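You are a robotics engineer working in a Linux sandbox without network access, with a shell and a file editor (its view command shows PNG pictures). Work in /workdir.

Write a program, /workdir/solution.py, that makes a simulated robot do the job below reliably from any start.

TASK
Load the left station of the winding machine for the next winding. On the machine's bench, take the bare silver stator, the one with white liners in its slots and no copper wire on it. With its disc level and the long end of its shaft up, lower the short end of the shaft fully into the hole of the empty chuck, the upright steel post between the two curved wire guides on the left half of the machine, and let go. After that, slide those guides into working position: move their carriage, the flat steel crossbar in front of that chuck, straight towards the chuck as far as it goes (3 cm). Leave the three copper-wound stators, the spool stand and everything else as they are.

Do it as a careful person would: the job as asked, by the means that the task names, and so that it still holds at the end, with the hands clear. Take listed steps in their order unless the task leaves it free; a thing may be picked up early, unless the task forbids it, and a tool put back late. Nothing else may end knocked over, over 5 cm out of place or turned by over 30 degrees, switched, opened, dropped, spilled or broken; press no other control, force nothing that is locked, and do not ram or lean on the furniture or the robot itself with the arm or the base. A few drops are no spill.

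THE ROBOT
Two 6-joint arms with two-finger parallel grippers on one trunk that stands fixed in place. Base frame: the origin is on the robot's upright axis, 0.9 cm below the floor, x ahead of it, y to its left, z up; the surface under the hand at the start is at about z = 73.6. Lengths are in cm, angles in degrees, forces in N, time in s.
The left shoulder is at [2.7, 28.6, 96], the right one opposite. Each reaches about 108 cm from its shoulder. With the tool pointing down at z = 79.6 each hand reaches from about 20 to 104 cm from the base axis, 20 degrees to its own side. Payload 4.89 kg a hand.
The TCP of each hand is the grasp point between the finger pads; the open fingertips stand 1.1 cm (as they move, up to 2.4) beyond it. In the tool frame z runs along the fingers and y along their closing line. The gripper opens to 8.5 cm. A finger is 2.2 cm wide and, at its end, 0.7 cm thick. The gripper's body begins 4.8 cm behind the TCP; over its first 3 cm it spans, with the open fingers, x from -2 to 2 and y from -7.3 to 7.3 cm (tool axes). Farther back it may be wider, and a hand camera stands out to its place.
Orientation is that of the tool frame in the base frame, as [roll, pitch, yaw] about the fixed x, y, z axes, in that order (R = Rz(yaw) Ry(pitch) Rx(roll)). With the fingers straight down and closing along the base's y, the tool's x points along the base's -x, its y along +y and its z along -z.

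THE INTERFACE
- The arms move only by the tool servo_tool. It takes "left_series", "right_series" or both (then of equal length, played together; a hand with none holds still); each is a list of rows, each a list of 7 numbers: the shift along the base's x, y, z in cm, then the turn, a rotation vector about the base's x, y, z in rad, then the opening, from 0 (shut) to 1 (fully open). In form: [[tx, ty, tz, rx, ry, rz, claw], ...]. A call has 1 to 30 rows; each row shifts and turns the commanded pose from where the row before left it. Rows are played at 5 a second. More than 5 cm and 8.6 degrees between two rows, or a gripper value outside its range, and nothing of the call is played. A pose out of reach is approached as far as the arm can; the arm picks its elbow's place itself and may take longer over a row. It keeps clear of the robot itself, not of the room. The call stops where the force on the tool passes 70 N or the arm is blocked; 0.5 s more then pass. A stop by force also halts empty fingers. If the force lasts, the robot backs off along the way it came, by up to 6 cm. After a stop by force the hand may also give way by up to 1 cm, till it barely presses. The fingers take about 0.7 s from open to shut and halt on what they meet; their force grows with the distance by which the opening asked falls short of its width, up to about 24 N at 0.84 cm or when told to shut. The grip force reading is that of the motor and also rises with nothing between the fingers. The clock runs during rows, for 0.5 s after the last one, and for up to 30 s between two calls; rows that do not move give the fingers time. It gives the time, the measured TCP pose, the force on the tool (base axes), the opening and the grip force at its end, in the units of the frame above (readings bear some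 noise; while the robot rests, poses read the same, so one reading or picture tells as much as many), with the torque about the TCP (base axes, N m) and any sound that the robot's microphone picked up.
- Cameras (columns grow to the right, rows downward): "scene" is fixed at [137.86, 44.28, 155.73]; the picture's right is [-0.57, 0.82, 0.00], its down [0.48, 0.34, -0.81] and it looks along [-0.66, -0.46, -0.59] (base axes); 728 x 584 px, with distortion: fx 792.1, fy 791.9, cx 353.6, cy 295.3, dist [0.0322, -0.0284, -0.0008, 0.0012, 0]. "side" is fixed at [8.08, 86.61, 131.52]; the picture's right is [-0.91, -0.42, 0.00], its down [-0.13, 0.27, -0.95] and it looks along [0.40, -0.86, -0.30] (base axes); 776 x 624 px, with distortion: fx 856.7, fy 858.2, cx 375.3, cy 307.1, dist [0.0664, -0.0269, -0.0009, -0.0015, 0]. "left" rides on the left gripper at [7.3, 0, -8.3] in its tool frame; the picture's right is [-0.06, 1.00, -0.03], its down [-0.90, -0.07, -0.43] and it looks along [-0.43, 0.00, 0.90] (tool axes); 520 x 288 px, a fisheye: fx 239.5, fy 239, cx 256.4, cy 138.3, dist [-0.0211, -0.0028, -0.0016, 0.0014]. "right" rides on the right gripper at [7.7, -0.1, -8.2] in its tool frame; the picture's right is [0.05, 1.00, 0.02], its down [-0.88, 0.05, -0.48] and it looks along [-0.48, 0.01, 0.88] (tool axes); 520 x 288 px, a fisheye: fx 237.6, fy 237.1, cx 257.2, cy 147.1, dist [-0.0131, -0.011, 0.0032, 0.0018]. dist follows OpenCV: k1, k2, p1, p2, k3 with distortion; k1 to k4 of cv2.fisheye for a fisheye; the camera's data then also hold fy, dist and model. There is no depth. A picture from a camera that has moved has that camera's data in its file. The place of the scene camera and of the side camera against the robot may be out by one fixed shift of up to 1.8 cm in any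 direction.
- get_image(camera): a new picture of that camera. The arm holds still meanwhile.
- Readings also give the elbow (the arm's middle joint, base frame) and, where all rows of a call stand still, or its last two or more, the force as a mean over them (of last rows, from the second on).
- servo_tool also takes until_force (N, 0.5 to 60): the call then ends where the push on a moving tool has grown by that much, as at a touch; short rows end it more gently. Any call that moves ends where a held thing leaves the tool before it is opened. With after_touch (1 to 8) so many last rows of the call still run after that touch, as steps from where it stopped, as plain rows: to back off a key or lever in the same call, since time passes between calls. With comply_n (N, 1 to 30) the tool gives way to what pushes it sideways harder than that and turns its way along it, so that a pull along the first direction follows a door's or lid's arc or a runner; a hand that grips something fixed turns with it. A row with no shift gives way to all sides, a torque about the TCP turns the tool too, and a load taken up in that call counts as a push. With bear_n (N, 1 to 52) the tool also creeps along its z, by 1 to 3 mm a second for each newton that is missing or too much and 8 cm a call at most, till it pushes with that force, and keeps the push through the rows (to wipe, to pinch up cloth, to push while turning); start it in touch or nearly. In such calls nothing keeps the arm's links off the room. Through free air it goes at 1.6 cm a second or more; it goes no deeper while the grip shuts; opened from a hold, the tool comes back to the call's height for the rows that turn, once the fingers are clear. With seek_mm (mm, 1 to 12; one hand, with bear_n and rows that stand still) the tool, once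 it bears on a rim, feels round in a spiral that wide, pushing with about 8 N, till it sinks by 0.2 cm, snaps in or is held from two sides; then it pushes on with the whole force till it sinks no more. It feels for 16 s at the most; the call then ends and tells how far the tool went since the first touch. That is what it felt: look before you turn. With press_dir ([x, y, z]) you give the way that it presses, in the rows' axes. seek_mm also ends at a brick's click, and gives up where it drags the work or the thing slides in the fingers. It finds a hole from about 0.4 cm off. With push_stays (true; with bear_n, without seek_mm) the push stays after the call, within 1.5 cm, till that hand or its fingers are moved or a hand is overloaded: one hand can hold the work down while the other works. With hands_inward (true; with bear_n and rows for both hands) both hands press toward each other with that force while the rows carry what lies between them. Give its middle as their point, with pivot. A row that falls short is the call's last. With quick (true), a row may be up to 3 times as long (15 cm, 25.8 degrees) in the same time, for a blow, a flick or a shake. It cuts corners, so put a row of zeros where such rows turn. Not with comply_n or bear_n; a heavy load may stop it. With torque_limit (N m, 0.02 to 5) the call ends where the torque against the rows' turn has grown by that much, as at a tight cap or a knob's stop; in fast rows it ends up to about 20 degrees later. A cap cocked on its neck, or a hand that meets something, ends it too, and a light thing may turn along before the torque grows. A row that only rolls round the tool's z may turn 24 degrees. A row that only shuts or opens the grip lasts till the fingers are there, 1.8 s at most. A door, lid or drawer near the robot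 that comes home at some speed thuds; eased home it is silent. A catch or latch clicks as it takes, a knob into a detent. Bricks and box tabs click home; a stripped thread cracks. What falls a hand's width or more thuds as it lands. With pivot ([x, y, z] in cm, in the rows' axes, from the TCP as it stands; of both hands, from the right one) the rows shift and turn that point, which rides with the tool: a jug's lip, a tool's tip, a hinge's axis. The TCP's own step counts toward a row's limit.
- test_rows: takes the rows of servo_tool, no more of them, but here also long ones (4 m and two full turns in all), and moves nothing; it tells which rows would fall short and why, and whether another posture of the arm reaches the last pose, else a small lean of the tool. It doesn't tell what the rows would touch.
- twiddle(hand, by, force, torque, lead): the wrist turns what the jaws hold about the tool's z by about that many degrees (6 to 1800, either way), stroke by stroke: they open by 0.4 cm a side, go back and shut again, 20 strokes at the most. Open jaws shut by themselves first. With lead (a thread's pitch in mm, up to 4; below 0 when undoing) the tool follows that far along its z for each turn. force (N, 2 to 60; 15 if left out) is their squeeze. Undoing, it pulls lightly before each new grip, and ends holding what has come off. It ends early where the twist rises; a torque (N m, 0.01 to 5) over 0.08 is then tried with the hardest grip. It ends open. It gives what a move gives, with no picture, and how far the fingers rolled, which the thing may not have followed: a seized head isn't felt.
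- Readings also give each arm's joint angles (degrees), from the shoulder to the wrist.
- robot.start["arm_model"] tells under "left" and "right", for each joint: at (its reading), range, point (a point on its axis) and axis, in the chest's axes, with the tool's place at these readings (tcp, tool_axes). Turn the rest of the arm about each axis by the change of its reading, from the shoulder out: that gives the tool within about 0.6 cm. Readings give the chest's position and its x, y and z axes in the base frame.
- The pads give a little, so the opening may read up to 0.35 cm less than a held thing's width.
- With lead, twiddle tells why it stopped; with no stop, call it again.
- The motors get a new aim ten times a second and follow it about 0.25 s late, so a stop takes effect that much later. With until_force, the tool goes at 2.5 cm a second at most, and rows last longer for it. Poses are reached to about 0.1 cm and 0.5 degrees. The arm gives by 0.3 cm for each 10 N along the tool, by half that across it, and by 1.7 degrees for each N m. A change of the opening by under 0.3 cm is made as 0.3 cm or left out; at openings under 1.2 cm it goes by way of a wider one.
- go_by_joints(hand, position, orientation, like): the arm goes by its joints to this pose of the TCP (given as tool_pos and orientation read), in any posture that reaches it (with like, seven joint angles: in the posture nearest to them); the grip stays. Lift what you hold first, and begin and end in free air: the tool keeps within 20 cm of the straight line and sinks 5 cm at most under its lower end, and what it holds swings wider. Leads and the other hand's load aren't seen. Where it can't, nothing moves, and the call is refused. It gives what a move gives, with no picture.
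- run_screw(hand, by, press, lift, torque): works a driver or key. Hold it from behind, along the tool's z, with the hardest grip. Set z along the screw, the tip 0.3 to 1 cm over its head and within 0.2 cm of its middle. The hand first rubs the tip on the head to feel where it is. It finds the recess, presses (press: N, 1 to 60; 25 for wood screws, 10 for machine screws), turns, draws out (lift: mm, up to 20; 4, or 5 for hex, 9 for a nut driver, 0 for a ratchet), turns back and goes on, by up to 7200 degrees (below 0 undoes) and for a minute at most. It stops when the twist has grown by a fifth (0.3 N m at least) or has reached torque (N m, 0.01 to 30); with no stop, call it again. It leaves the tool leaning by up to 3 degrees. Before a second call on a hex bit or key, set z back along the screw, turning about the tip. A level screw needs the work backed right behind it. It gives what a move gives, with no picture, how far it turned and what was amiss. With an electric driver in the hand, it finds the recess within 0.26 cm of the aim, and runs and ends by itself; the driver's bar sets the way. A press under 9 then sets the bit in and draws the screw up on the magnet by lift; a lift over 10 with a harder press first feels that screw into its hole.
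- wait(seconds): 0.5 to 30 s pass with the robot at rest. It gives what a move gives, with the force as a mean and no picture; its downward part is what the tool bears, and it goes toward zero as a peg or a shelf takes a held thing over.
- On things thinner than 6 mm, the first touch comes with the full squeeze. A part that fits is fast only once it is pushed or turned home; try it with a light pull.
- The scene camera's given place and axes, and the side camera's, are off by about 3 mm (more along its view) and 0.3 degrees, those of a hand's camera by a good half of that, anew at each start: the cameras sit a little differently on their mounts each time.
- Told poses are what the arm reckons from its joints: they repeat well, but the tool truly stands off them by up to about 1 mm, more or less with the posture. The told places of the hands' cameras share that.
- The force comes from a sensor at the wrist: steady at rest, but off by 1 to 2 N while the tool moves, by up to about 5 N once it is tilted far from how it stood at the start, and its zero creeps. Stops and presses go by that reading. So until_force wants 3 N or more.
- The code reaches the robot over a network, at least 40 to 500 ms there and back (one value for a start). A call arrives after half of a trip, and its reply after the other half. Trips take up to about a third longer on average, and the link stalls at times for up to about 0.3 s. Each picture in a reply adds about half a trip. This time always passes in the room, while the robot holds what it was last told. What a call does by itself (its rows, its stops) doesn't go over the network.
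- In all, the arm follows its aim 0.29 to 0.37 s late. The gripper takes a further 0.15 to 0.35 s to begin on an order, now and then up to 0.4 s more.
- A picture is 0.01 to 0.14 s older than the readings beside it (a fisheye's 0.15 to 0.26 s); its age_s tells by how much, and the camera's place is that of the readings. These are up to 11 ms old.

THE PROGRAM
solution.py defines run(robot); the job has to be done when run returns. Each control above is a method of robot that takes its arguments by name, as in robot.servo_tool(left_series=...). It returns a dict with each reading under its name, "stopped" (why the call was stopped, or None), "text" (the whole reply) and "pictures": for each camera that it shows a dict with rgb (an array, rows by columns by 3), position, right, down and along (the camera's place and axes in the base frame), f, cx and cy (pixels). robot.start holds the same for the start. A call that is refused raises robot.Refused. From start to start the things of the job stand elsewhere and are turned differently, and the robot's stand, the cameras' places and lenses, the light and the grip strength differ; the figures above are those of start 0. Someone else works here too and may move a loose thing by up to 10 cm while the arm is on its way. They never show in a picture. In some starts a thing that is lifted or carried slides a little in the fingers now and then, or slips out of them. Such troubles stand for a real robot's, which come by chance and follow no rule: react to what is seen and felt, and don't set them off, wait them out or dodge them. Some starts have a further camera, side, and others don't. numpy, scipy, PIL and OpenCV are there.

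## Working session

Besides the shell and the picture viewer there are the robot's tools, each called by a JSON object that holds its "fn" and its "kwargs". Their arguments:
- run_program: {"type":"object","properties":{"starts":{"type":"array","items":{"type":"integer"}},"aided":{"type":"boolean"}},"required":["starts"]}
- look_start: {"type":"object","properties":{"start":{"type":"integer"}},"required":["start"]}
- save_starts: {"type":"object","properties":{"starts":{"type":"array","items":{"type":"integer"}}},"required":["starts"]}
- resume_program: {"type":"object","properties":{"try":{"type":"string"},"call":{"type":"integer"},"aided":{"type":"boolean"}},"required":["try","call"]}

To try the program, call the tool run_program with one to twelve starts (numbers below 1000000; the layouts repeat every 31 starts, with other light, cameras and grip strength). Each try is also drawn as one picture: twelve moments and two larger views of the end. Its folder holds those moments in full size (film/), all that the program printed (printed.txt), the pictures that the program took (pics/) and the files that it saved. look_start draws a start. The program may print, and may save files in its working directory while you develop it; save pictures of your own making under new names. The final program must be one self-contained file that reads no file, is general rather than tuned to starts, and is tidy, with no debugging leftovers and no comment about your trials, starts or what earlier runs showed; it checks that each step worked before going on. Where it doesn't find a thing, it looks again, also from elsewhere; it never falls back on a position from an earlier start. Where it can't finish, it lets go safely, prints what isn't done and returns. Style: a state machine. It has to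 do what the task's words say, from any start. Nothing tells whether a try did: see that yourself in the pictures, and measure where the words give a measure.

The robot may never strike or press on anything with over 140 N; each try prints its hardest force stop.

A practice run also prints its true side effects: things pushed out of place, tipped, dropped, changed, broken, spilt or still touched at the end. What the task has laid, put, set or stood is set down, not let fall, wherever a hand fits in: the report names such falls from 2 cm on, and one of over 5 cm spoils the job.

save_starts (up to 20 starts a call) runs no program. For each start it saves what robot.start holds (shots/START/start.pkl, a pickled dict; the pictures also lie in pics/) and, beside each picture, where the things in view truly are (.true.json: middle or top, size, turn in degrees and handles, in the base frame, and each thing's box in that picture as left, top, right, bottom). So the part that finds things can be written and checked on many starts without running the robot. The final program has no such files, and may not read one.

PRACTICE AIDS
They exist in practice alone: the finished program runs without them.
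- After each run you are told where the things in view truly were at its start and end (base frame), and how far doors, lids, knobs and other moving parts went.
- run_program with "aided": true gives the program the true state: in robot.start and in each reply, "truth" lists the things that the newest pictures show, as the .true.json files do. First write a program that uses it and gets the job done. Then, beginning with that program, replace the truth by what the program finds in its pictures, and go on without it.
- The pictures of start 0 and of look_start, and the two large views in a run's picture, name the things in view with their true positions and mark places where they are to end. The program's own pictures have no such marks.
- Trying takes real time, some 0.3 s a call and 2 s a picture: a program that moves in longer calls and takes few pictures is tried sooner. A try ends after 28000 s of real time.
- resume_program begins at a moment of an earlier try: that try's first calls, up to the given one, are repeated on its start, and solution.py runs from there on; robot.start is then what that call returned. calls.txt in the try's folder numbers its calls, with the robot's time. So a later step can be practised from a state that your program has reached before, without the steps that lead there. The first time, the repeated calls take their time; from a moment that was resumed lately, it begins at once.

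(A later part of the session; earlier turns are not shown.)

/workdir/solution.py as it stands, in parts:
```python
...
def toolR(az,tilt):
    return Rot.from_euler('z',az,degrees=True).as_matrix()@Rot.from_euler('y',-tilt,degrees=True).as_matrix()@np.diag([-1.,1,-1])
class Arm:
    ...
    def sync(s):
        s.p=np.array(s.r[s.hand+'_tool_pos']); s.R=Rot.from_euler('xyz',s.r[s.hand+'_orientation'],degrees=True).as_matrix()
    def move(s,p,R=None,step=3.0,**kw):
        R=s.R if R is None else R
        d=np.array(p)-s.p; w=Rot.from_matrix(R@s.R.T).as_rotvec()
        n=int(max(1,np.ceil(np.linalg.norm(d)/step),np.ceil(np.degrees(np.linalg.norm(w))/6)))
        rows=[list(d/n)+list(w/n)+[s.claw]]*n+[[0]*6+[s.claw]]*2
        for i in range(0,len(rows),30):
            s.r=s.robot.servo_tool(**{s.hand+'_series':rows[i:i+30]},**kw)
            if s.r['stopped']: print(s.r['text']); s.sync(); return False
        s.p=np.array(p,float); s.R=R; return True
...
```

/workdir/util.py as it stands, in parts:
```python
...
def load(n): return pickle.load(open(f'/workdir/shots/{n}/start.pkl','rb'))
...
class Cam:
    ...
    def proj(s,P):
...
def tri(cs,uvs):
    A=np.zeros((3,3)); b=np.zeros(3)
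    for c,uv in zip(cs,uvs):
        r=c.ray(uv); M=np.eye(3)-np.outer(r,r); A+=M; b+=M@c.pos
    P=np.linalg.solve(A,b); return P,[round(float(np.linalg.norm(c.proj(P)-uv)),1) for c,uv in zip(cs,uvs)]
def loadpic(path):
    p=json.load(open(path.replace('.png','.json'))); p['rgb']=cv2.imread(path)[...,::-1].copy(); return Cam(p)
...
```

View /workdir/v/a.png

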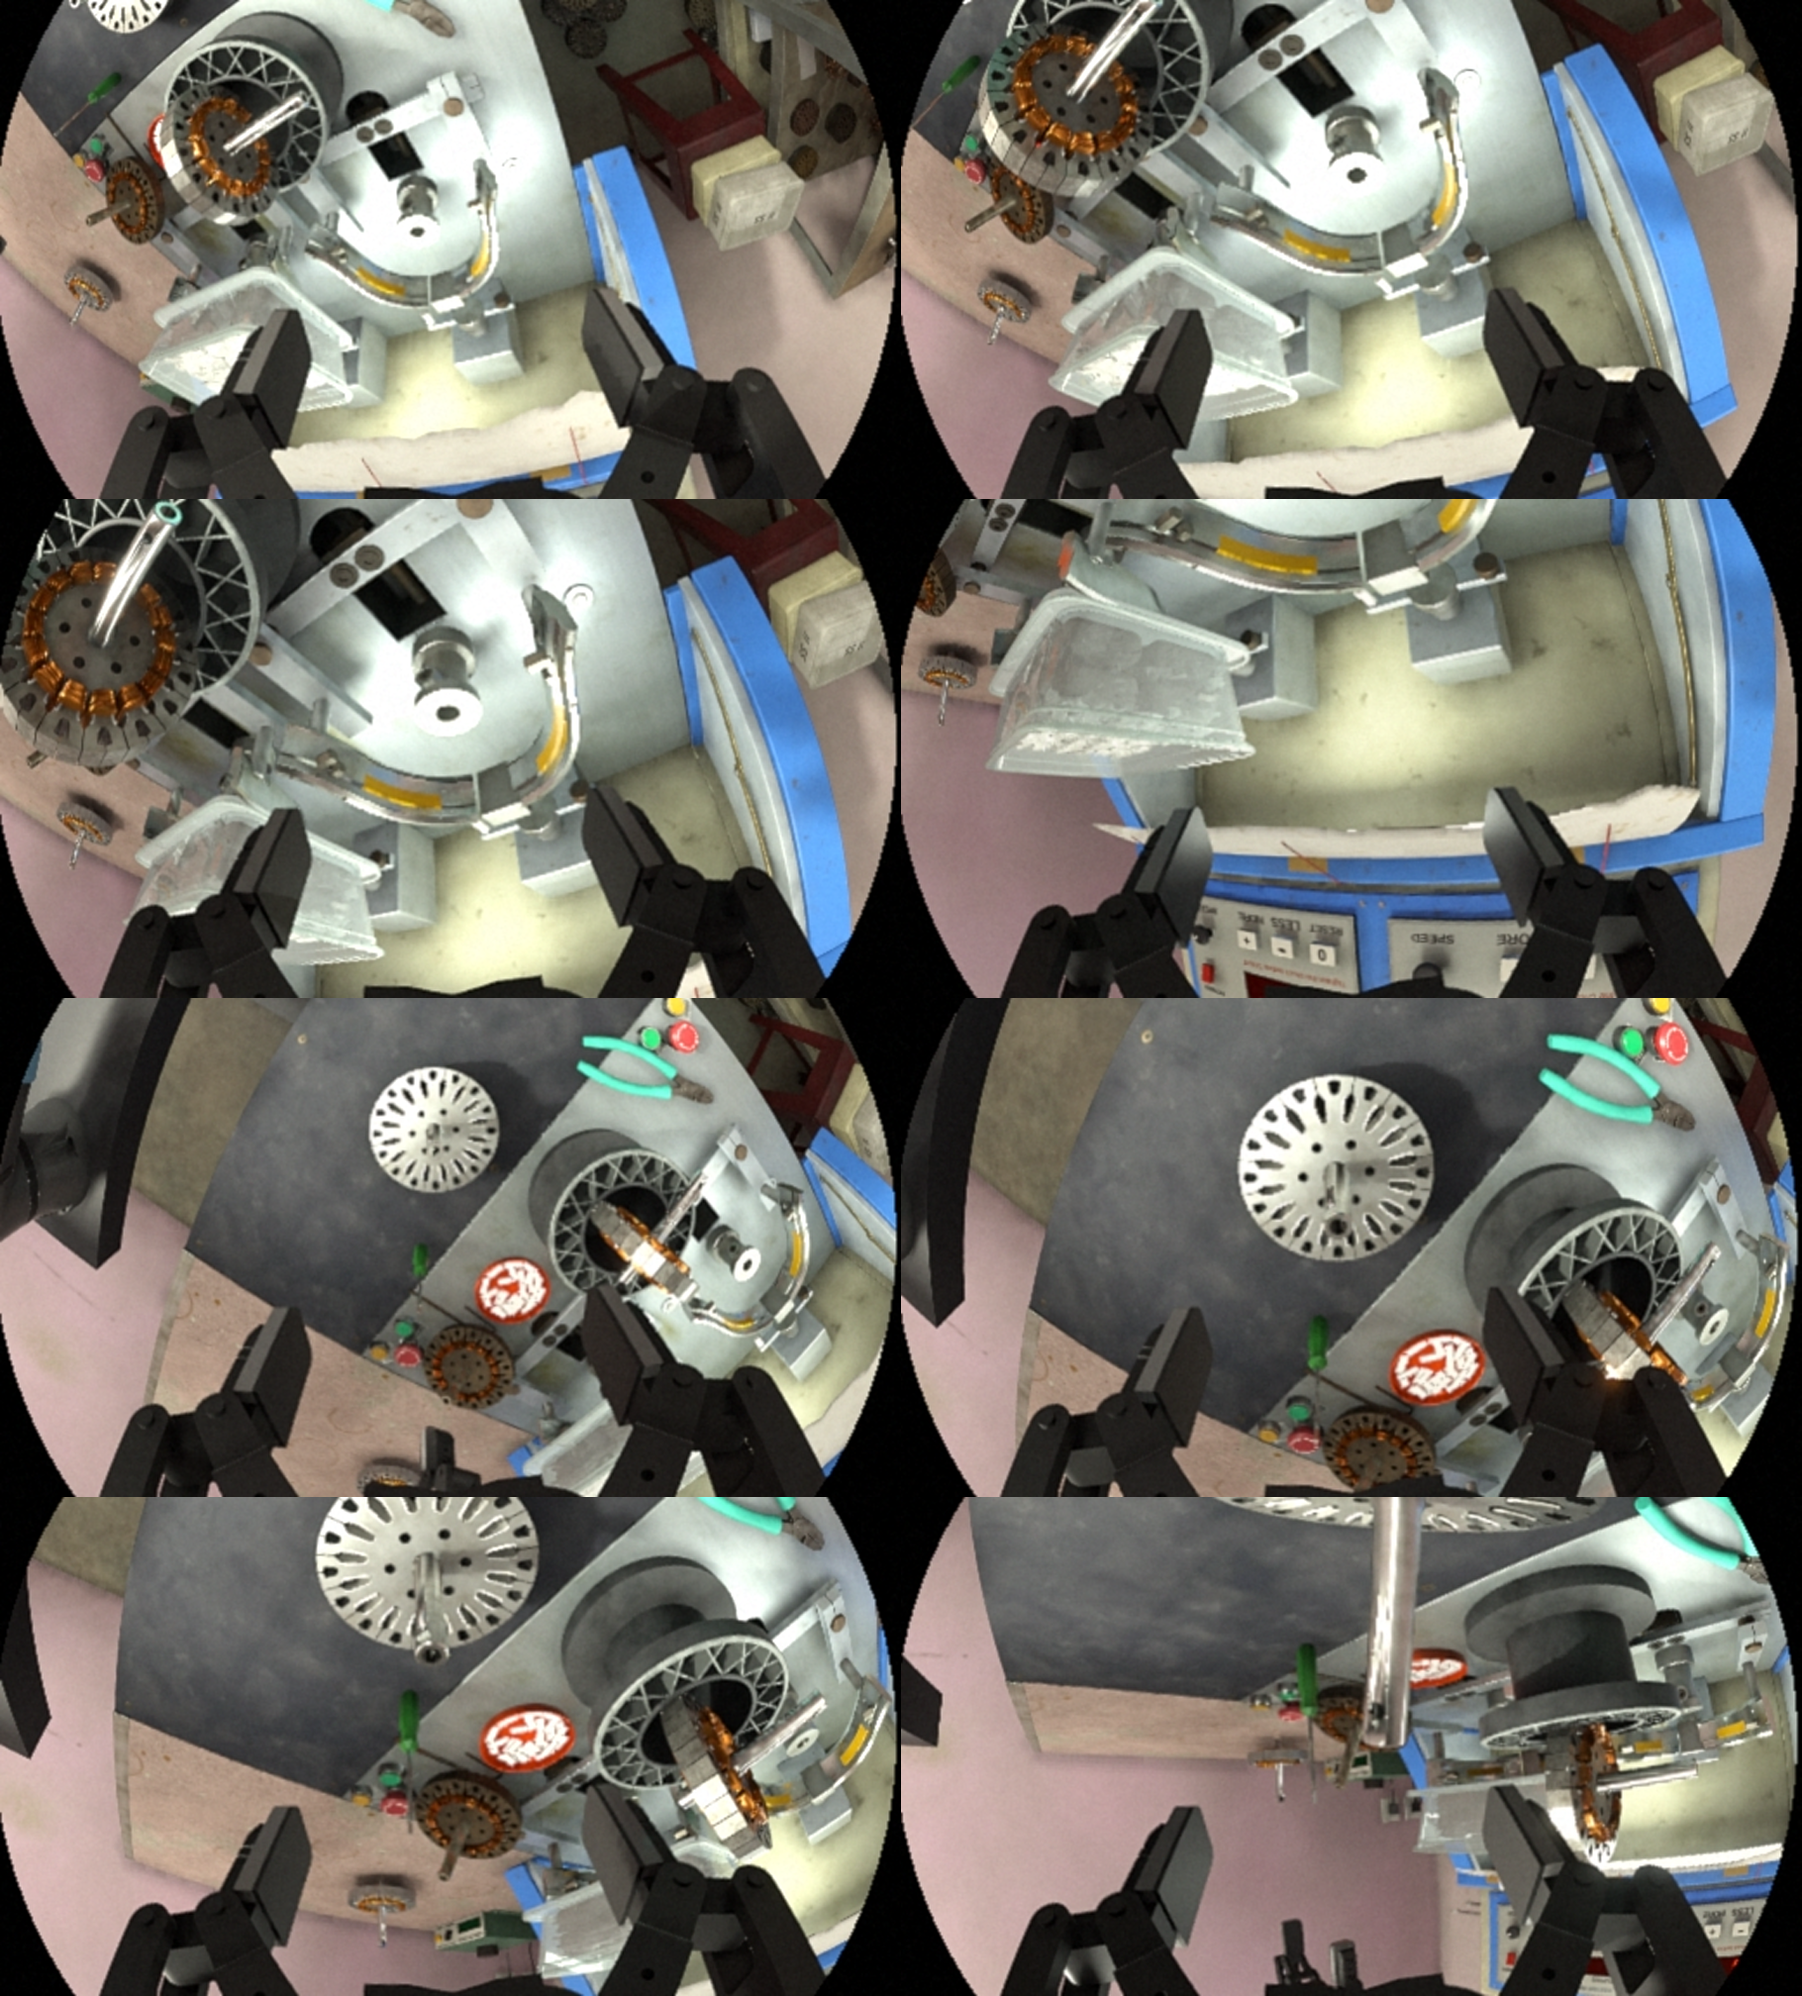

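```bash
cd /workdir; python3 -c "
from util import *
d='runs/002_start0/'
def cr(f,x,y,w=260):
    im=cv2.imread(d+f); print(im.shape); return cv2.resize(im[y:y+w,x:x+w],(600,600),interpolation=cv2.INTER_CUBIC)
cv2.imwrite('v/a.png',np.hstack([cr('pics/013_side.png',50,60,440),cr('pics/026_side.png',330,230,300),cr('pics/027_scene.png',280,120)]))
"
```

```text
(624, 776, 3)
(624, 776, 3)
(584, 728, 3)
```

View /workdir/v/a.png

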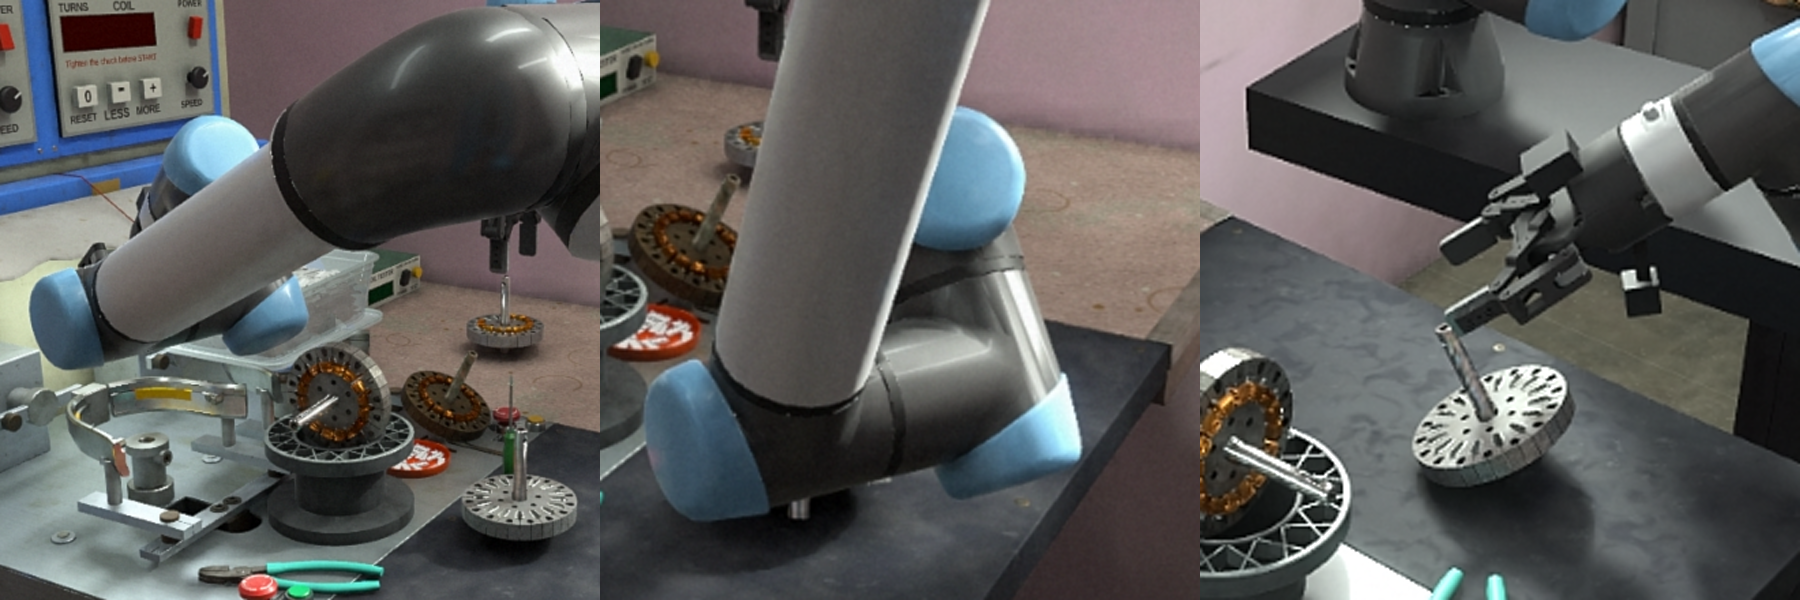

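```bash
cd /workdir; cat >> util.py <<'EOF'
def rect(cam,o,ex,ey,w,h,res,interp=cv2.INTER_CUBIC):
    u=np.arange(-w,w,res); v=np.arange(-h,h,res)
    P=np.array(o)+u[None,:,None]*np.array(ex)+v[:,None,None]*np.array(ey)
    uv=cam.proj(P).astype(np.float32); return cv2.remap(cam.rgb,uv[...,0],uv[...,1],interp)
EOF
python3 -c "
from util import *
d='runs/002_start0/pics/'
C=[loadpic(d+f'{i:03d}_left.png') for i in (18,20,23)]
for z in np.arange(77.5,79.6,.2):
    I=[rect(c,(48.4,-18.6,z),(0,-1,0),(-1,0,0),4.2,4.2,.05).mean(2).ravel() for c in C]
    print(round(z,1),np.corrcoef(I)[[0,0,1],[1,2,2]])
a=np.hstack([rect(c,(48.4,-18.6,78.4),(0,-1,0),(-1,0,0),7,7,14/900) [:900,:900] for c in C[1:]])
C=[loadpic(d+f'{i:03d}_left.png') for i in (2,5,7)]
f=lambda x,y:((x+.5)/1.75-.5,(y+.5)/1.75-.5)
print('bore',tri(C,[f(421,234),f(1370-910,177),f(451,720-504)]))
print('scrL',tri(C,[f(387,127),f(1304-910,47),f(373,564-504)]))
print('scrR',tri(C,[f(369,135),f(1282-910,60),f(345,581-504)]))
M=Rot.from_euler('z',-4.7,degrees=True).as_matrix()
b=np.hstack([rect(C[0],np.array((89.8,-9.7,z))+M@(-6,0,0),-M[:,1],-M[:,0],15,15,30/900)[:900,:900] for z in (73.6,75.2)])
cv2.imwrite('v/a.png',np.vstack([a,b])[...,::-1])
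"
```

```text
77.5 [0.82 0.25 0.34]
77.7 [0.84 0.32 0.4 ]
77.9 [0.85 0.39 0.46]
78.1 [0.87 0.47 0.52]
78.3 [0.88 0.54 0.57]
78.5 [0.88 0.59 0.62]
78.7 [0.88 0.61 0.64]
78.9 [0.87 0.59 0.64]
79.1 [0.86 0.54 0.62]
79.3 [0.84 0.47 0.58]
79.5 [0.82 0.4  0.53]
bore (array([89.56, -9.85, 80.59]), [0.3, 0.4, 0.3])
scrL (array([79.5 , -8.49, 73.63]), [0.6, 0.3, 0.6])
scrR (array([ 78.75, -10.15,  75.08]), [0.7, 0.2, 1.0])
```

View /workdir/v/a.png

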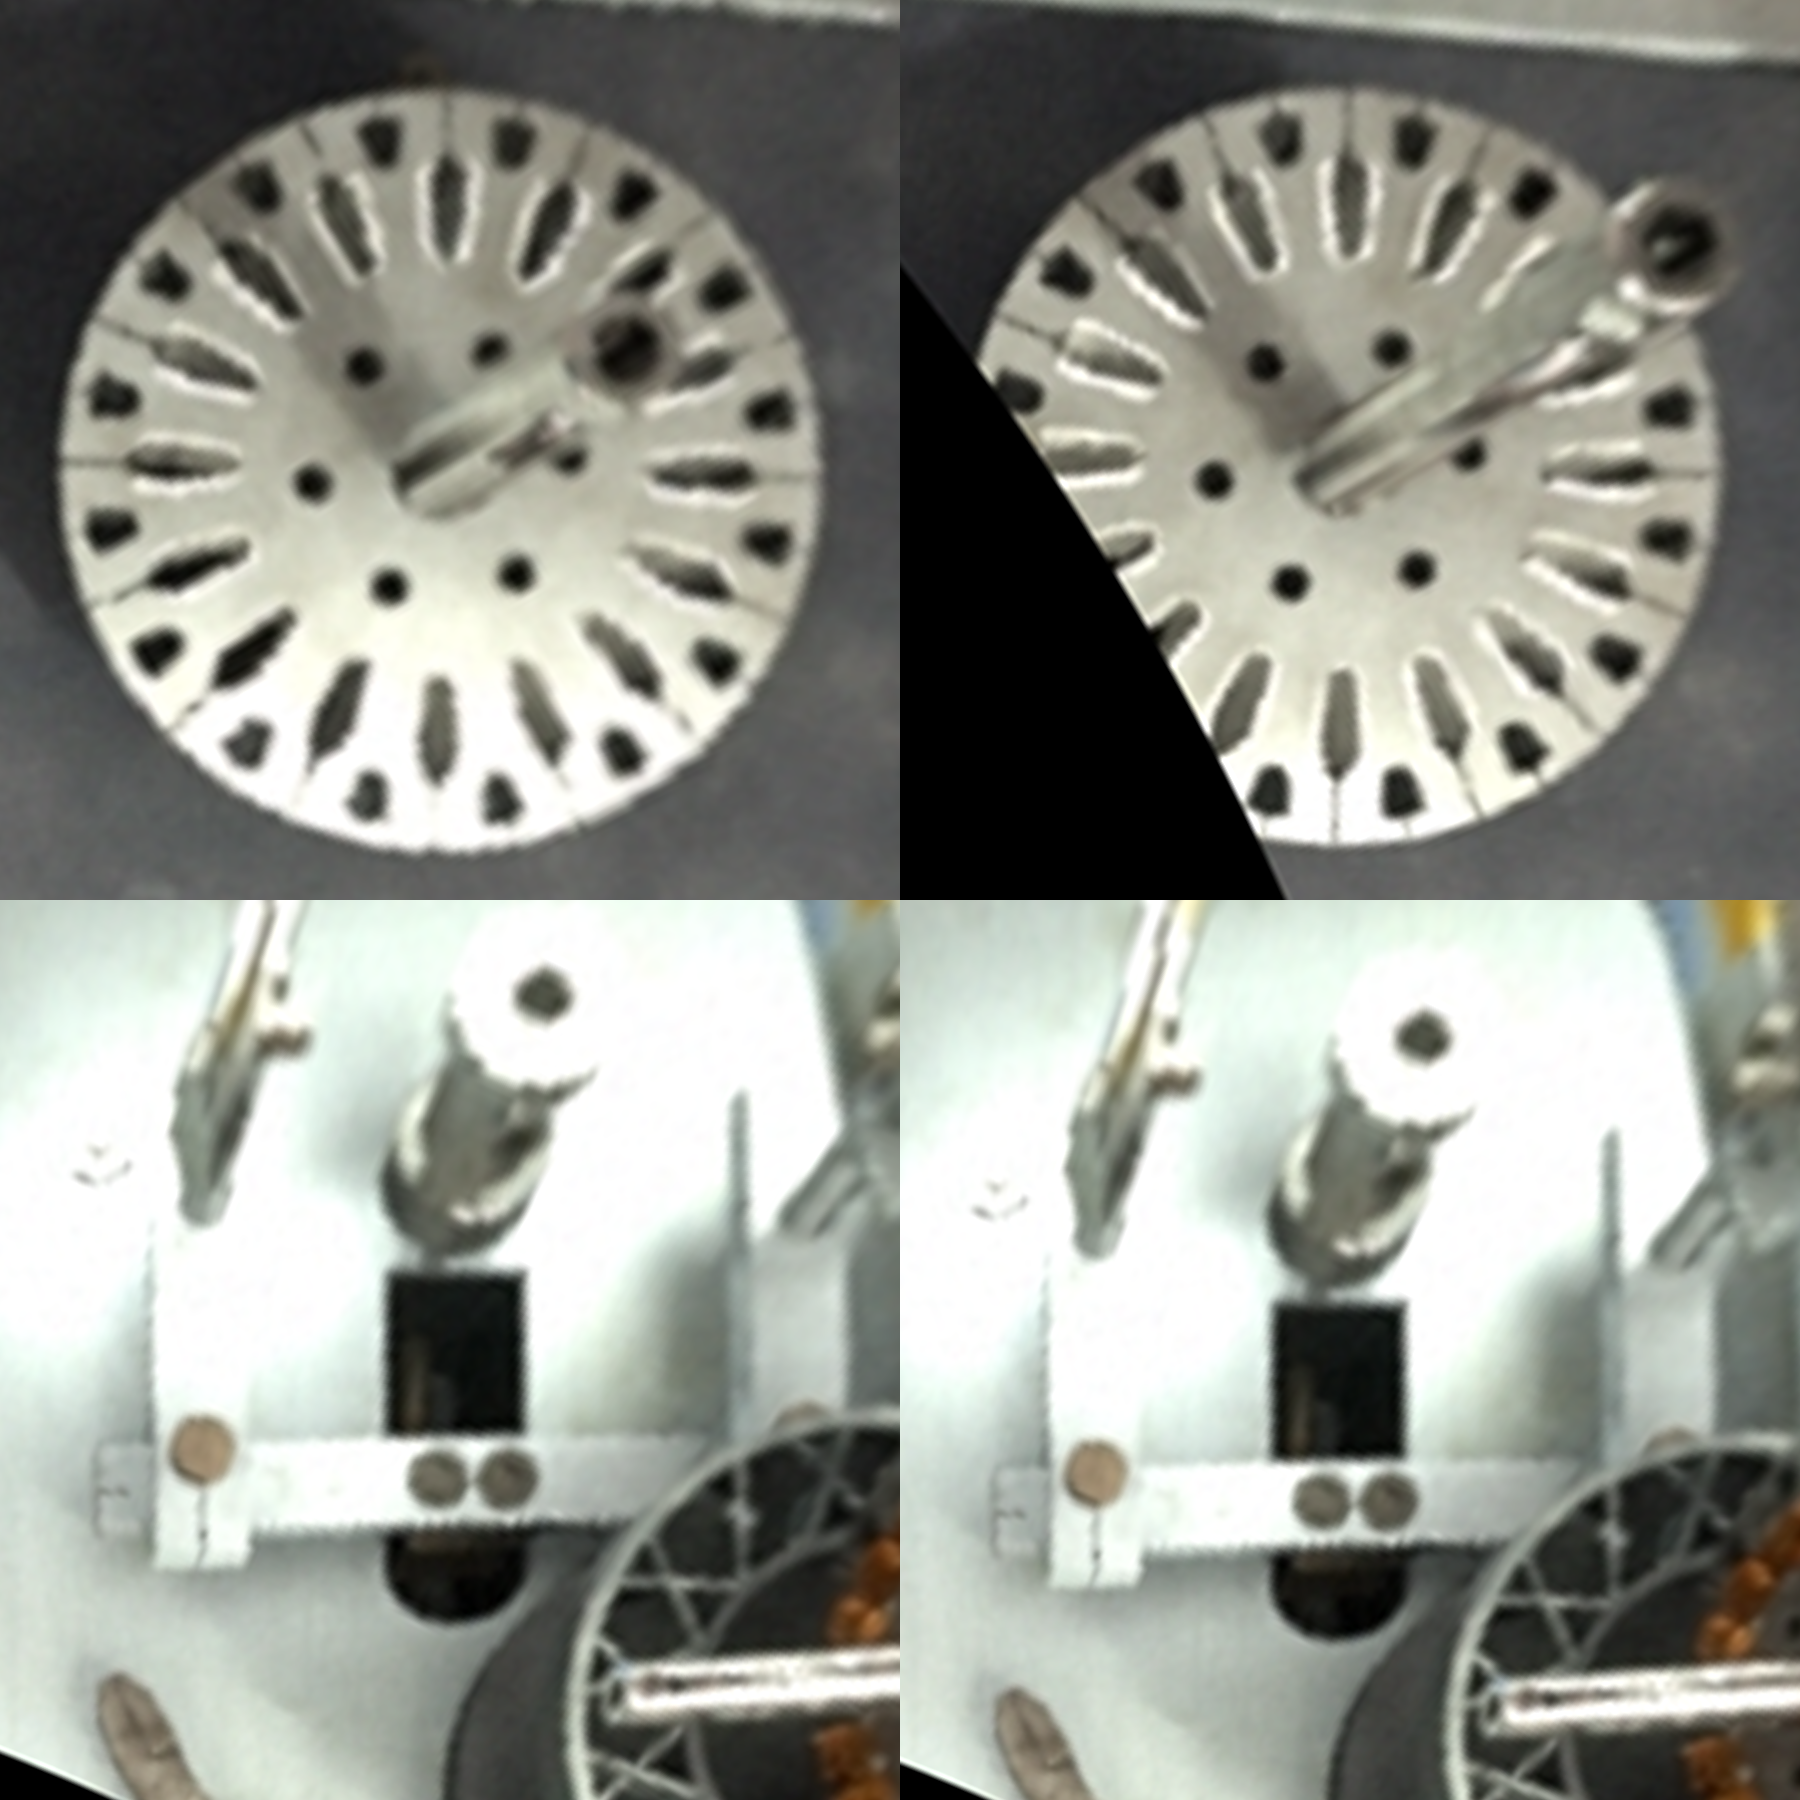

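```bash
cd /workdir; sed -n '1,/^def run/p' solution.py | head -n -1 > exp_head.py; cat exp_head.py > solution.py; cat >> solution.py <<'EOF'
def run(robot):
    T={}
    def upd(r): T.update({t['name']:t for t in (r['truth'] if isinstance(r['truth'],list) else r['truth']['things'])})
    upd(robot.start)
    c=np.array(T['left chuck bore']['top']); b=T['bare lined stator']; yaw=T['left chuck bore']['yaw']+90
    k=b['size'][0]/12.1; c[2]+=2.75*k; bench=b['foot_top_z'][0]
    M=Rot.from_euler('z',yaw,degrees=True).as_matrix()
    a=Arm(robot,'left'); shots=[]
    def shot(tag,cams=('left',)):
        for cam in cams:
            r=robot.get_image(camera=cam); upd(r); p=dict(r['pictures'][cam]); p.update(tag=tag,cam=cam,truth=dict(T),tcp=a.r['left_tool_pos'],ori=a.r['left_orientation']); shots.append(p)
        pickle.dump(shots,open('shots.pkl','wb'))
    def show(tag):
        r=a.r; print(tag,r['t'],r['left_tool_pos'],r['left_orientation'],r.get('left_mean force',r['left_wrist_force']),r['left_moment'],r['left_gripper_width'],r['left_grip_force'],r['stopped'])
    a.move((62,8,116),toolR(-15,12)); shot('survey')
    for off,az,tilt in (((-9,4,22),-30,22),((-7,7,17),-55,25),((-3,0,17),-22,35),((-1.5,1,10.2*k),-30,55)):
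        a.move(c+M@np.array(off),toolR(yaw+az,tilt)); show('m'); shot('machine')
    shot('dry',('scene',))
    a.move(a.p+[0,0,8]);
    a.move(c+M@np.array((-20,10,28)),toolR(yaw-30,30))
    for attempt in range(2):
        b=T['bare lined stator']; top=np.array(b['centre'][:2]+[bench+12.25*k])
        az=np.degrees(np.arctan2(top[1]-42,top[0]-6))+10
        a.move(top+[0,0,20],toolR(az,0)); shot('stator')
        a.move(top+[0,0,6],toolR(az+70,0)); shot('stator')
        R=toolR(az,20); a.move(top+[0,0,3]+5*R[:,0]*[1,1,0],R); shot('stator')
        R=toolR(az,55); g=top+[0,0,-2.3]
        if T['bare lined stator']['tilt']>3 and attempt: print('tilted',T['bare lined stator']); return
        a.move(g+[0,0,6],R); shot('pre',('left','scene'))
        print(T['bare lined stator'])
        if np.linalg.norm(np.array(T['bare lined stator']['centre'])-b['centre'])<.2: break
    a.move(g,step=1.5); shot('at'); show('at')
    print(T['bare lined stator'])
    a.r=robot.servo_tool(left_series=[[0]*6+[x] for x in (.5,.3,.25,.2,.15,.1,0,0,0)]); a.claw=0; show('shut'); shot('shut')
    a.move(g+[0,0,4],step=1); show('lift'); shot('held')
    h=c+[0,0,12.25*k-2.3]
    a.move([g[0],g[1],h[2]+16*k],step=2.5); show('up')
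    a.move(h+M@np.array((-14,10,16*k)),toolR(yaw-30,55),step=2.5); show('way')
    a.move(h+[0,0,6*k],step=2); show('over'); shot('held')
    a.move(h+[0,0,1],step=1); show('over'); shot('held',('left','scene','side')); print(T['bare lined stator'],c)
    a.r=robot.servo_tool(left_series=[[0,0,-.2,0,0,0,0]]*22,until_force=5); a.sync(); show('touch')
    a.r=robot.wait(seconds=.5); show('wait'); shot('in',('left','scene')); print(T['bare lined stator'])
    if a.p[2]>h[2]-2:
        a.r=robot.servo_tool(left_series=[[0]*7]*5,bear_n=10,seek_mm=5,press_dir=[0,0,-1]); a.sync(); show('seek'); print(a.r['text'][:200],a.r['text'][-300:])
        shot('in',('left','scene')); print(T['bare lined stator'])
    a.claw=.5; a.r=robot.servo_tool(left_series=[[0]*6+[.5]]*3); show('open')
    a.move(a.p+[0,0,8]-3*a.R[:,2],step=1.5)
    a.move(c+M@np.array((-9,4,22)),toolR(yaw-30,22)); shot('loaded',('left','scene','side')); print(T['bare lined stator'])
EOF
sed -i "s/print(s.r\['text'\]); s.sync/print('STOP',s.r['stopped']); s.sync/" solution.py exp_head.py
```

```text
(no output)
```

{"fn": "run_program", "kwargs": {"starts": [7,8], "aided": true}}

```text
start 7: the program ran to its end; ended at 73 s after 49 calls; force stops 0; side effects: none; picture: runs/003_start7/film.png
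truly, at the start (base frame, cm): bare lined stator middle [49.8, 2.8, 79.6], turned -176.0 degrees; left chuck bore top [93.2, 0.1, 78.0], turned -91.0 degrees; left wire guide carriage middle [89.7, 0.1, 79.3], slid to 0.0 (shut 0.0, open 2.9); wound stator middle [72.0, -4.6, 87.1], turned 130.0 degrees; small green screwdriver middle [58.5, -24.3, 74.2], turned 73.0 degrees; right start button middle [63.4, -34.7, 74.4], slid to -0.0 (shut 0.0, open 0.4); slot wedge middle [69.9, -25.6, 73.9], turned -36.0 degrees; grey spool stand middle [72.1, -7.3, 78.3], turned -91.0 degrees; right emergency stop head middle [65.8, -37.5, 75.8], turned to -0.0 degrees (shut 0.0, open 45.0); orange wedge dish middle [71.7, -22.6, 74.0], turned -91.0 degrees; rusty wound stator middle [71.8, -34.1, 79.3], turned -160.0 degrees; slot wedge middle [72.7, -21.9, 74.2], turned -46.0 degrees; slot liner middle [88.2, -23.0, 93.0], turned -95.0 degrees; slot liner middle [88.1, -18.5, 93.0], turned -78.0 degrees; right emergency stop middle [65.8, -37.5, 75.4], slid to -0.0 (shut 0.0, open 0.5); short hex key middle [71.3, -29.3, 73.6], turned 173.0 degrees
truly, at the end (base frame, cm): bare lined stator middle [93.3, 0.1, 84.2], turned -170.0 degrees; left chuck bore top [93.2, 0.1, 78.0], turned -91.0 degrees; left wire guide carriage middle [89.7, 0.1, 79.3], slid to 0.0 (shut 0.0, open 2.9); wound stator middle [72.0, -4.6, 87.1], turned 130.0 degrees; left chuck screw middle [91.1, 0.1, 79.1], turned to 0.0 degrees (shut 0.0, open 360.0); slot liner middle [88.1, -18.5, 93.0], turned -78.0 degrees; slot liner middle [90.5, -18.0, 93.0], turned -71.0 degrees; slot liner middle [93.0, -18.1, 93.0], turned -88.0 degrees; left chuck middle [93.2, 0.1, 78.4], turned to 0.0 degrees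 (shut 0.0, open 360.0); slot liner middle [95.5, -18.2, 93.0], turned -76.0 degrees; slot liner clump middle [90.7, -21.2, 91.2], turned -88.0 degrees; slot liner middle [88.2, -23.0, 93.0], turned -95.0 degrees; small green screwdriver middle [58.5, -24.3, 74.2], turned 73.0 degrees; slot liner middle [90.7, -23.0, 93.0], turned -97.0 degrees; grey spool stand middle [72.1, -7.3, 78.3], turned -91.0 degrees; slot liner middle [93.1, -22.9, 93.0], turned -103.0 degrees
truly, parts that move: left wire guide carriage slides from 0 (shut) to 29 (open) mm: 0 at the start, 0 to 0 on the way, 0 at the end; right start button slides from 0 (shut) to 4 (open) mm: -0 at the start, -0 to -0 on the way, -0 at the end; right emergency stop head turns from 0 (shut) to 45 (open) degrees: -0 at the start, -0 to -0 on the way, -0 at the end; right emergency stop slides from 0 (shut) to 5 (open) mm: -0 at the start, -0 to -0 on the way, -0 at the end; left chuck screw turns from 0 (shut) to 360 (open) degrees: 0 at the start, 0 to 0 on the way, 0 at the end; left chuck turns from 0 (shut) to 360 (open) degrees: 0 at the start, 0 to 0 on the way, 0 at the end; cutting pliers handle turns from 0 (shut) to -28 (open) degrees: -0 at the start, -0 to -0 on the way, -0 at the end; left winding flyer turns from 0 (shut) to 360 (open) degrees: -0 at the start, -0 to -0 on the way, -0 at the end
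'tilt': 0, 'foot_top_z': [73.5, 85.8]}
shut 37.9 [49.78, 2.79, 83.58] [-179.7, 55.2, 148.5] [3.75, -1.15, 0.04] [0.22, 0.36, 0.0] 1.32 32.7 None
lift 40.1 [49.78, 2.86, 87.5] [-179.8, 55.1, 148.5] [3.76, -1.43, -14.95] [0.2, 0.24, -0.01] 1.32 33.1 None
up 43.2 [49.81, 2.81, 107.09] [-179.8, 55.1, 148.5] [3.89, -1.08, -14.6] [0.15, 0.22, -0.08] 1.32 33.0 None
way 47.2 [79.47, 10.34, 107.0] [-179.7, 55.1, 149.0] [4.33, -1.3, -14.5] [0.17, 0.25, -0.03] 1.27 32.8 None
over 51.4 [93.2, 0.11, 96.85] [-179.7, 55.1, 149.0] [4.02, -1.3, -14.89] [0.14, 0.25, -0.07] 1.27 32.6 None
over 54.0 [93.28, 0.18, 91.76] [-179.7, 55.1, 149.0] [3.68, -1.38, -14.78] [0.18, 0.22, 0.01] 1.27 33.0 None
{'name': 'bare lined stator', 'centre': [93.3, 0.1, 87.5], 'size': [12.3, 12.3, 12.4], 'yaw': -172.0, 'tilt': 0, 'foot_top_z': [81.3, 93.7]} [93.2         0.1        80.79545455]
touch 56.7 [93.29, 0.14, 91.09] [-179.6, 55.2, 149.1] [3.7, -2.1, -10.1] [0.14, 0.23, -0.02] 1.27 32.2 stopped in row 7 (left hand): the force on the tool changed by as much as was asked; the commanded pose now lies on the row's line, as far along as the tool got
wait 57.8 [93.29, 0.14, 91.09] [-179.6, 55.2, 149.1] [3.64, -1.95, -11.05] [0.13, 0.27, -0.05] 1.27 32.1 None
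{'name': 'bare lined stator', 'centre': [93.3, 0.1, 86.9], 'size': [12.3, 12.3, 12.4], 'yaw': -172.0, 'tilt': 0, 'foot_top_z': [80.7, 93.1]}
seek 63.3 [93.23, 0.13, 88.42] [-179.9, 54.3, 149.0] [4.11, -1.3, -8.39] [0.09, 0.14, -0.05] 1.27 32.7 stopped in row 5 (left hand): it sank and bears again, or is held from two sides; the commanded pose is now the measured one
t: 63.3
left_tool_pos: [93.23, 0.13, 88.42]
left_orientation: [-179.9, 54.3, 149.0]
left_wrist_force: [5.5, -2.7, -6.0]
left_mean force: [4.11, -1.3, -8.39]
left_moment: [0.09, 0.14, -0.05]
left_gripp 0, -180.0]
the left tool went since the first touch: [0.0, 0.0, -2.69]
chest position: [0.02, 0.0, 96.0]
chest axes: [[1.0, 0.0, -0.0002], [0.0, 1.0, 0.0], [0.0002, 0.0, 1.0]]
stopped in row 5 (left hand): it sank and bears again, or is held from two sides; the commanded pose is now the measured one
{'name': 'bare lined stator', 'centre': [93.3, 0.1, 84.2], 'size': [12.3, 12.3, 12.4], 'yaw': -171.0, 'tilt': 0, 'foot_top_z': [78.0, 90.4]}
open 66.9 [93.22, 0.13, 88.42] [-179.9, 54.3, 149.0] [3.64, -1.16, -1.22] [0.15, 0.29, -0.06] 4.24 0.1 None
{'name': 'bare lined stator', 'centre': [93.3, 0.1, 84.2], 'size': [12.3, 12.3, 12.4], 'yaw': -170.0, 'tilt': 0, 'foot_top_z': [78.0, 90.4]}

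start 8: the program ran to its end; ended at 83 s after 49 calls; force stops 0; side effects: none; picture: runs/003_start8/film.png
truly, at the start (base frame, cm): bare lined stator middle [55.6, 1.1, 88.1], turned 42.0 degrees; left chuck bore top [98.4, -1.8, 86.2], turned -93.0 degrees; left wire guide carriage middle [94.4, -1.6, 87.7], slid to 0.0 (shut 0.0, open 3.2); wound stator middle [74.8, -6.2, 96.3], turned 128.0 degrees; small green screwdriver middle [63.8, -24.6, 82.0], turned 55.0 degrees; left pause button middle [67.9, 17.8, 82.3], slid to -0.0 (shut 0.0, open 0.4); left emergency stop head middle [70.5, 14.6, 83.8], turned to -0.0 degrees (shut 0.0, open 45.0); grey spool stand middle [74.8, -9.1, 86.6], turned -93.0 degrees; left emergency stop middle [70.5, 14.6, 83.3], slid to -0.0 (shut 0.0, open 0.5); left start button middle [67.6, 11.6, 82.3], slid to -0.0 (shut 0.0, open 0.4); right start button middle [64.3, -39.1, 82.3], slid to -0.0 (shut 0.0, open 0.4); long hex key middle [67.1, -36.4, 81.5], turned -165.0 degrees; orange wedge dish middle [73.8, -26.1, 81.9], turned -93.0 degrees; right emergency stop head middle [66.8, -42.3, 83.8], turned to -0.0 degrees (shut 0.0, open 45.0); right emergency stop middle [66.8, -42.3, 83.3], slid to -0.0 (shut 0.0, open 0.5); rusty wound stator middle [73.6, -38.7, 87.7], turned -162.0 degrees
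truly, at the end (base frame, cm): bare lined stator middle [98.4, -1.8, 93.1], turned 42.0 degrees; left chuck bore top [98.4, -1.8, 86.2], turned -93.0 degrees; left wire guide carriage middle [94.4, -1.6, 87.7], slid to 0.0 (shut 0.0, open 3.2); wound stator middle [74.8, -6.2, 96.3], turned 128.0 degrees; left chuck screw middle [96.0, -1.7, 87.4], turned to 0.0 degrees (shut 0.0, open 360.0); left chuck middle [98.3, -1.8, 86.7], turned to 0.0 degrees (shut 0.0, open 360.0); slot liner middle [94.8, -21.8, 102.7], turned -73.0 degrees; slot liner middle [92.2, -22.3, 102.7], turned -80.0 degrees; slot liner middle [97.5, -22.0, 102.7], turned -90.0 degrees; slot liner middle [100.2, -22.2, 102.7], turned -77.0 degrees; slot liner clump middle [94.9, -25.2, 100.7], turned -90.0 degrees; slot liner middle [92.2, -27.1, 102.7], turned -97.0 degrees; grey spool stand middle [74.8, -9.1, 86.6], turned -93.0 degrees; slot liner clump middle [94.8, -24.9, 97.1], turned -90.0 degrees; slot liner middle [94.9, -27.2, 102.7], turned -99.0 degrees; slot liner middle [97.5, -27.2, 102.7], turned -105.0 degrees
truly, parts that move: left wire guide carriage slides from 0 (shut) to 32 (open) mm: 0 at the start, 0 to 0 on the way, 0 at the end; left pause button slides from 0 (shut) to 4 (open) mm: -0 at the start, -0 to -0 on the way, -0 at the end; left emergency stop head turns from 0 (shut) to 45 (open) degrees: -0 at the start, -0 to -0 on the way, -0 at the end; left emergency stop slides from 0 (shut) to 5 (open) mm: -0 at the start, -0 to -0 on the way, -0 at the end; left start button slides from 0 (shut) to 4 (open) mm: -0 at the start, -0 to -0 on the way, -0 at the end; right start button slides from 0 (shut) to 4 (open) mm: -0 at the start, -0 to -0 on the way, -0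 at the end; right emergency stop head turns from 0 (shut) to 45 (open) degrees: -0 at the start, -0 to -0 on the way, -0 at the end; right emergency stop slides from 0 (shut) to 5 (open) mm: -0 at the start, -0 to -0 on the way, -0 at the end
'tilt': 0, 'foot_top_z': [81.2, 94.9]}
shut 42.2 [55.6, 1.13, 92.64] [179.9, 55.0, 150.5] [-0.3, -1.0, -1.01] [-0.01, -0.25, 0.1] 1.4 53.1 None
lift 44.8 [55.65, 1.12, 96.63] [179.9, 55.0, 150.5] [-0.23, -0.31, -13.96] [-0.04, -0.18, 0.01] 1.4 53.5 None
up 48.4 [55.56, 1.15, 118.59] [179.9, 55.2, 150.4] [0.08, -0.72, -13.85] [0.03, -0.13, 0.09] 1.4 54.0 None
way 52.5 [85.04, 8.98, 118.55] [179.7, 55.0, 146.5] [0.33, -0.25, -13.28] [0.0, -0.09, 0.03] 1.4 53.3 None
over 56.9 [98.45, -1.7, 107.54] [179.7, 55.0, 146.5] [-0.8, -0.61, -13.6] [0.05, -0.13, 0.13] 1.4 53.9 None
over 59.9 [98.43, -1.69, 101.77] [179.7, 55.0, 146.5] [-0.25, -0.75, -13.52] [0.06, -0.1, 0.12] 1.4 53.7 None
{'name': 'bare lined stator', 'centre': [98.4, -1.7, 96.6], 'size': [13.5, 13.5, 13.6], 'yaw': 42.0, 'tilt': 1, 'foot_top_z': [89.6, 103.5]} [98.4        -1.8        89.26818182]
touch 63.1 [98.41, -1.72, 101.27] [179.6, 55.0, 146.4] [0.1, -0.9, -10.0] [0.01, -0.22, 0.09] 1.4 53.9 stopped in row 6 (left hand): the force on the tool changed by as much as was asked; the commanded pose now lies on the row's line, as far along as the tool got
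wait 64.4 [98.41, -1.73, 101.27] [179.6, 55.0, 146.4] [-0.24, -0.62, -11.73] [0.01, -0.18, 0.08] 1.4 54.1 None
{'name': 'bare lined stator', 'centre': [98.4, -1.7, 96.1], 'size': [13.5, 13.5, 13.6], 'yaw': 42.0, 'tilt': 1, 'foot_top_z': [89.1, 103.0]}
seek 72.3 [98.41, -1.89, 98.29] [-179.9, 55.2, 146.9] [0.12, -0.12, -6.93] [0.12, 0.04, 0.07] 1.4 53.7 stopped in row 5 (left hand): it sank and bears again, or is held from two sides; the commanded pose is now the measured one
t: 72.3
left_tool_pos: [98.41, -1.89, 98.29]
left_orientation: [-179.9, 55.2, 146.9]
left_wrist_force: [1.1, -1.0, -3.5]
left_mean force: [0.12, -0.12, -6.93]
left_moment: [0.12, 0.04, 0.07]
left_grip 180.0]
the left tool went since the first touch: [0.02, -0.18, -2.99]
chest position: [0.01, 0.01, 96.0]
chest axes: [[1.0, 0.0, -0.0001], [0.0, 1.0, 0.0], [0.0001, 0.0, 1.0]]
stopped in row 5 (left hand): it sank and bears again, or is held from two sides; the commanded pose is now the measured one
{'name': 'bare lined stator', 'centre': [98.3, -1.8, 93.1], 'size': [13.5, 13.5, 13.6], 'yaw': 42.0, 'tilt': 0, 'foot_top_z': [86.2, 99.9]}
open 76.7 [98.38, -1.88, 98.15] [-180.0, 55.2, 146.9] [-0.25, -0.34, -1.91] [0.0, -0.07, 0.01] 4.25 0.0 None
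{'name': 'bare lined stator', 'centre': [98.4, -1.8, 93.1], 'size': [13.5, 13.5, 13.6], 'yaw': 42.0, 'tilt': 0, 'foot_top_z': [86.2, 99.9]}
```

```bash
cd /workdir; cat >> util.py <<'EOF'
def mosaic(ims,cols,w,path='v/a.png',labels=None):
    h=max(int(i.shape[0]*w/i.shape[1]) for i in ims); out=[]
    for k,i in enumerate(ims):
        if i.ndim==2: i=np.dstack([i]*3)
        t=np.zeros((h,w,3),np.uint8); r=cv2.resize(i,(w,int(i.shape[0]*w/i.shape[1])),interpolation=cv2.INTER_CUBIC if w>i.shape[1] else cv2.INTER_AREA); t[:r.shape[0]]=r
        if labels: cv2.putText(t,str(labels[k]),(5,20),0,.6,(255,0,255),2)
        out.append(t)
    while len(out)%cols: out.append(out[0]*0)
    cv2.imwrite('/workdir/'+path,np.vstack([np.hstack(out[i:i+cols]) for i in range(0,len(out),cols)])[...,::-1])
EOF
python3 -c "
from util import *
L=[];N=[]
for n in (7,8):
    S=[p for p in pickle.load(open(f'runs/003_start{n}/shots.pkl','rb')) if p['cam']=='left']
    for i in (0,1,2,4,7,8,9,13,-1): L.append(S[i]['rgb']); N.append(S[i]['tag'])
mosaic(L,3,600,labels=N)
"
```

```text
(no output)
```

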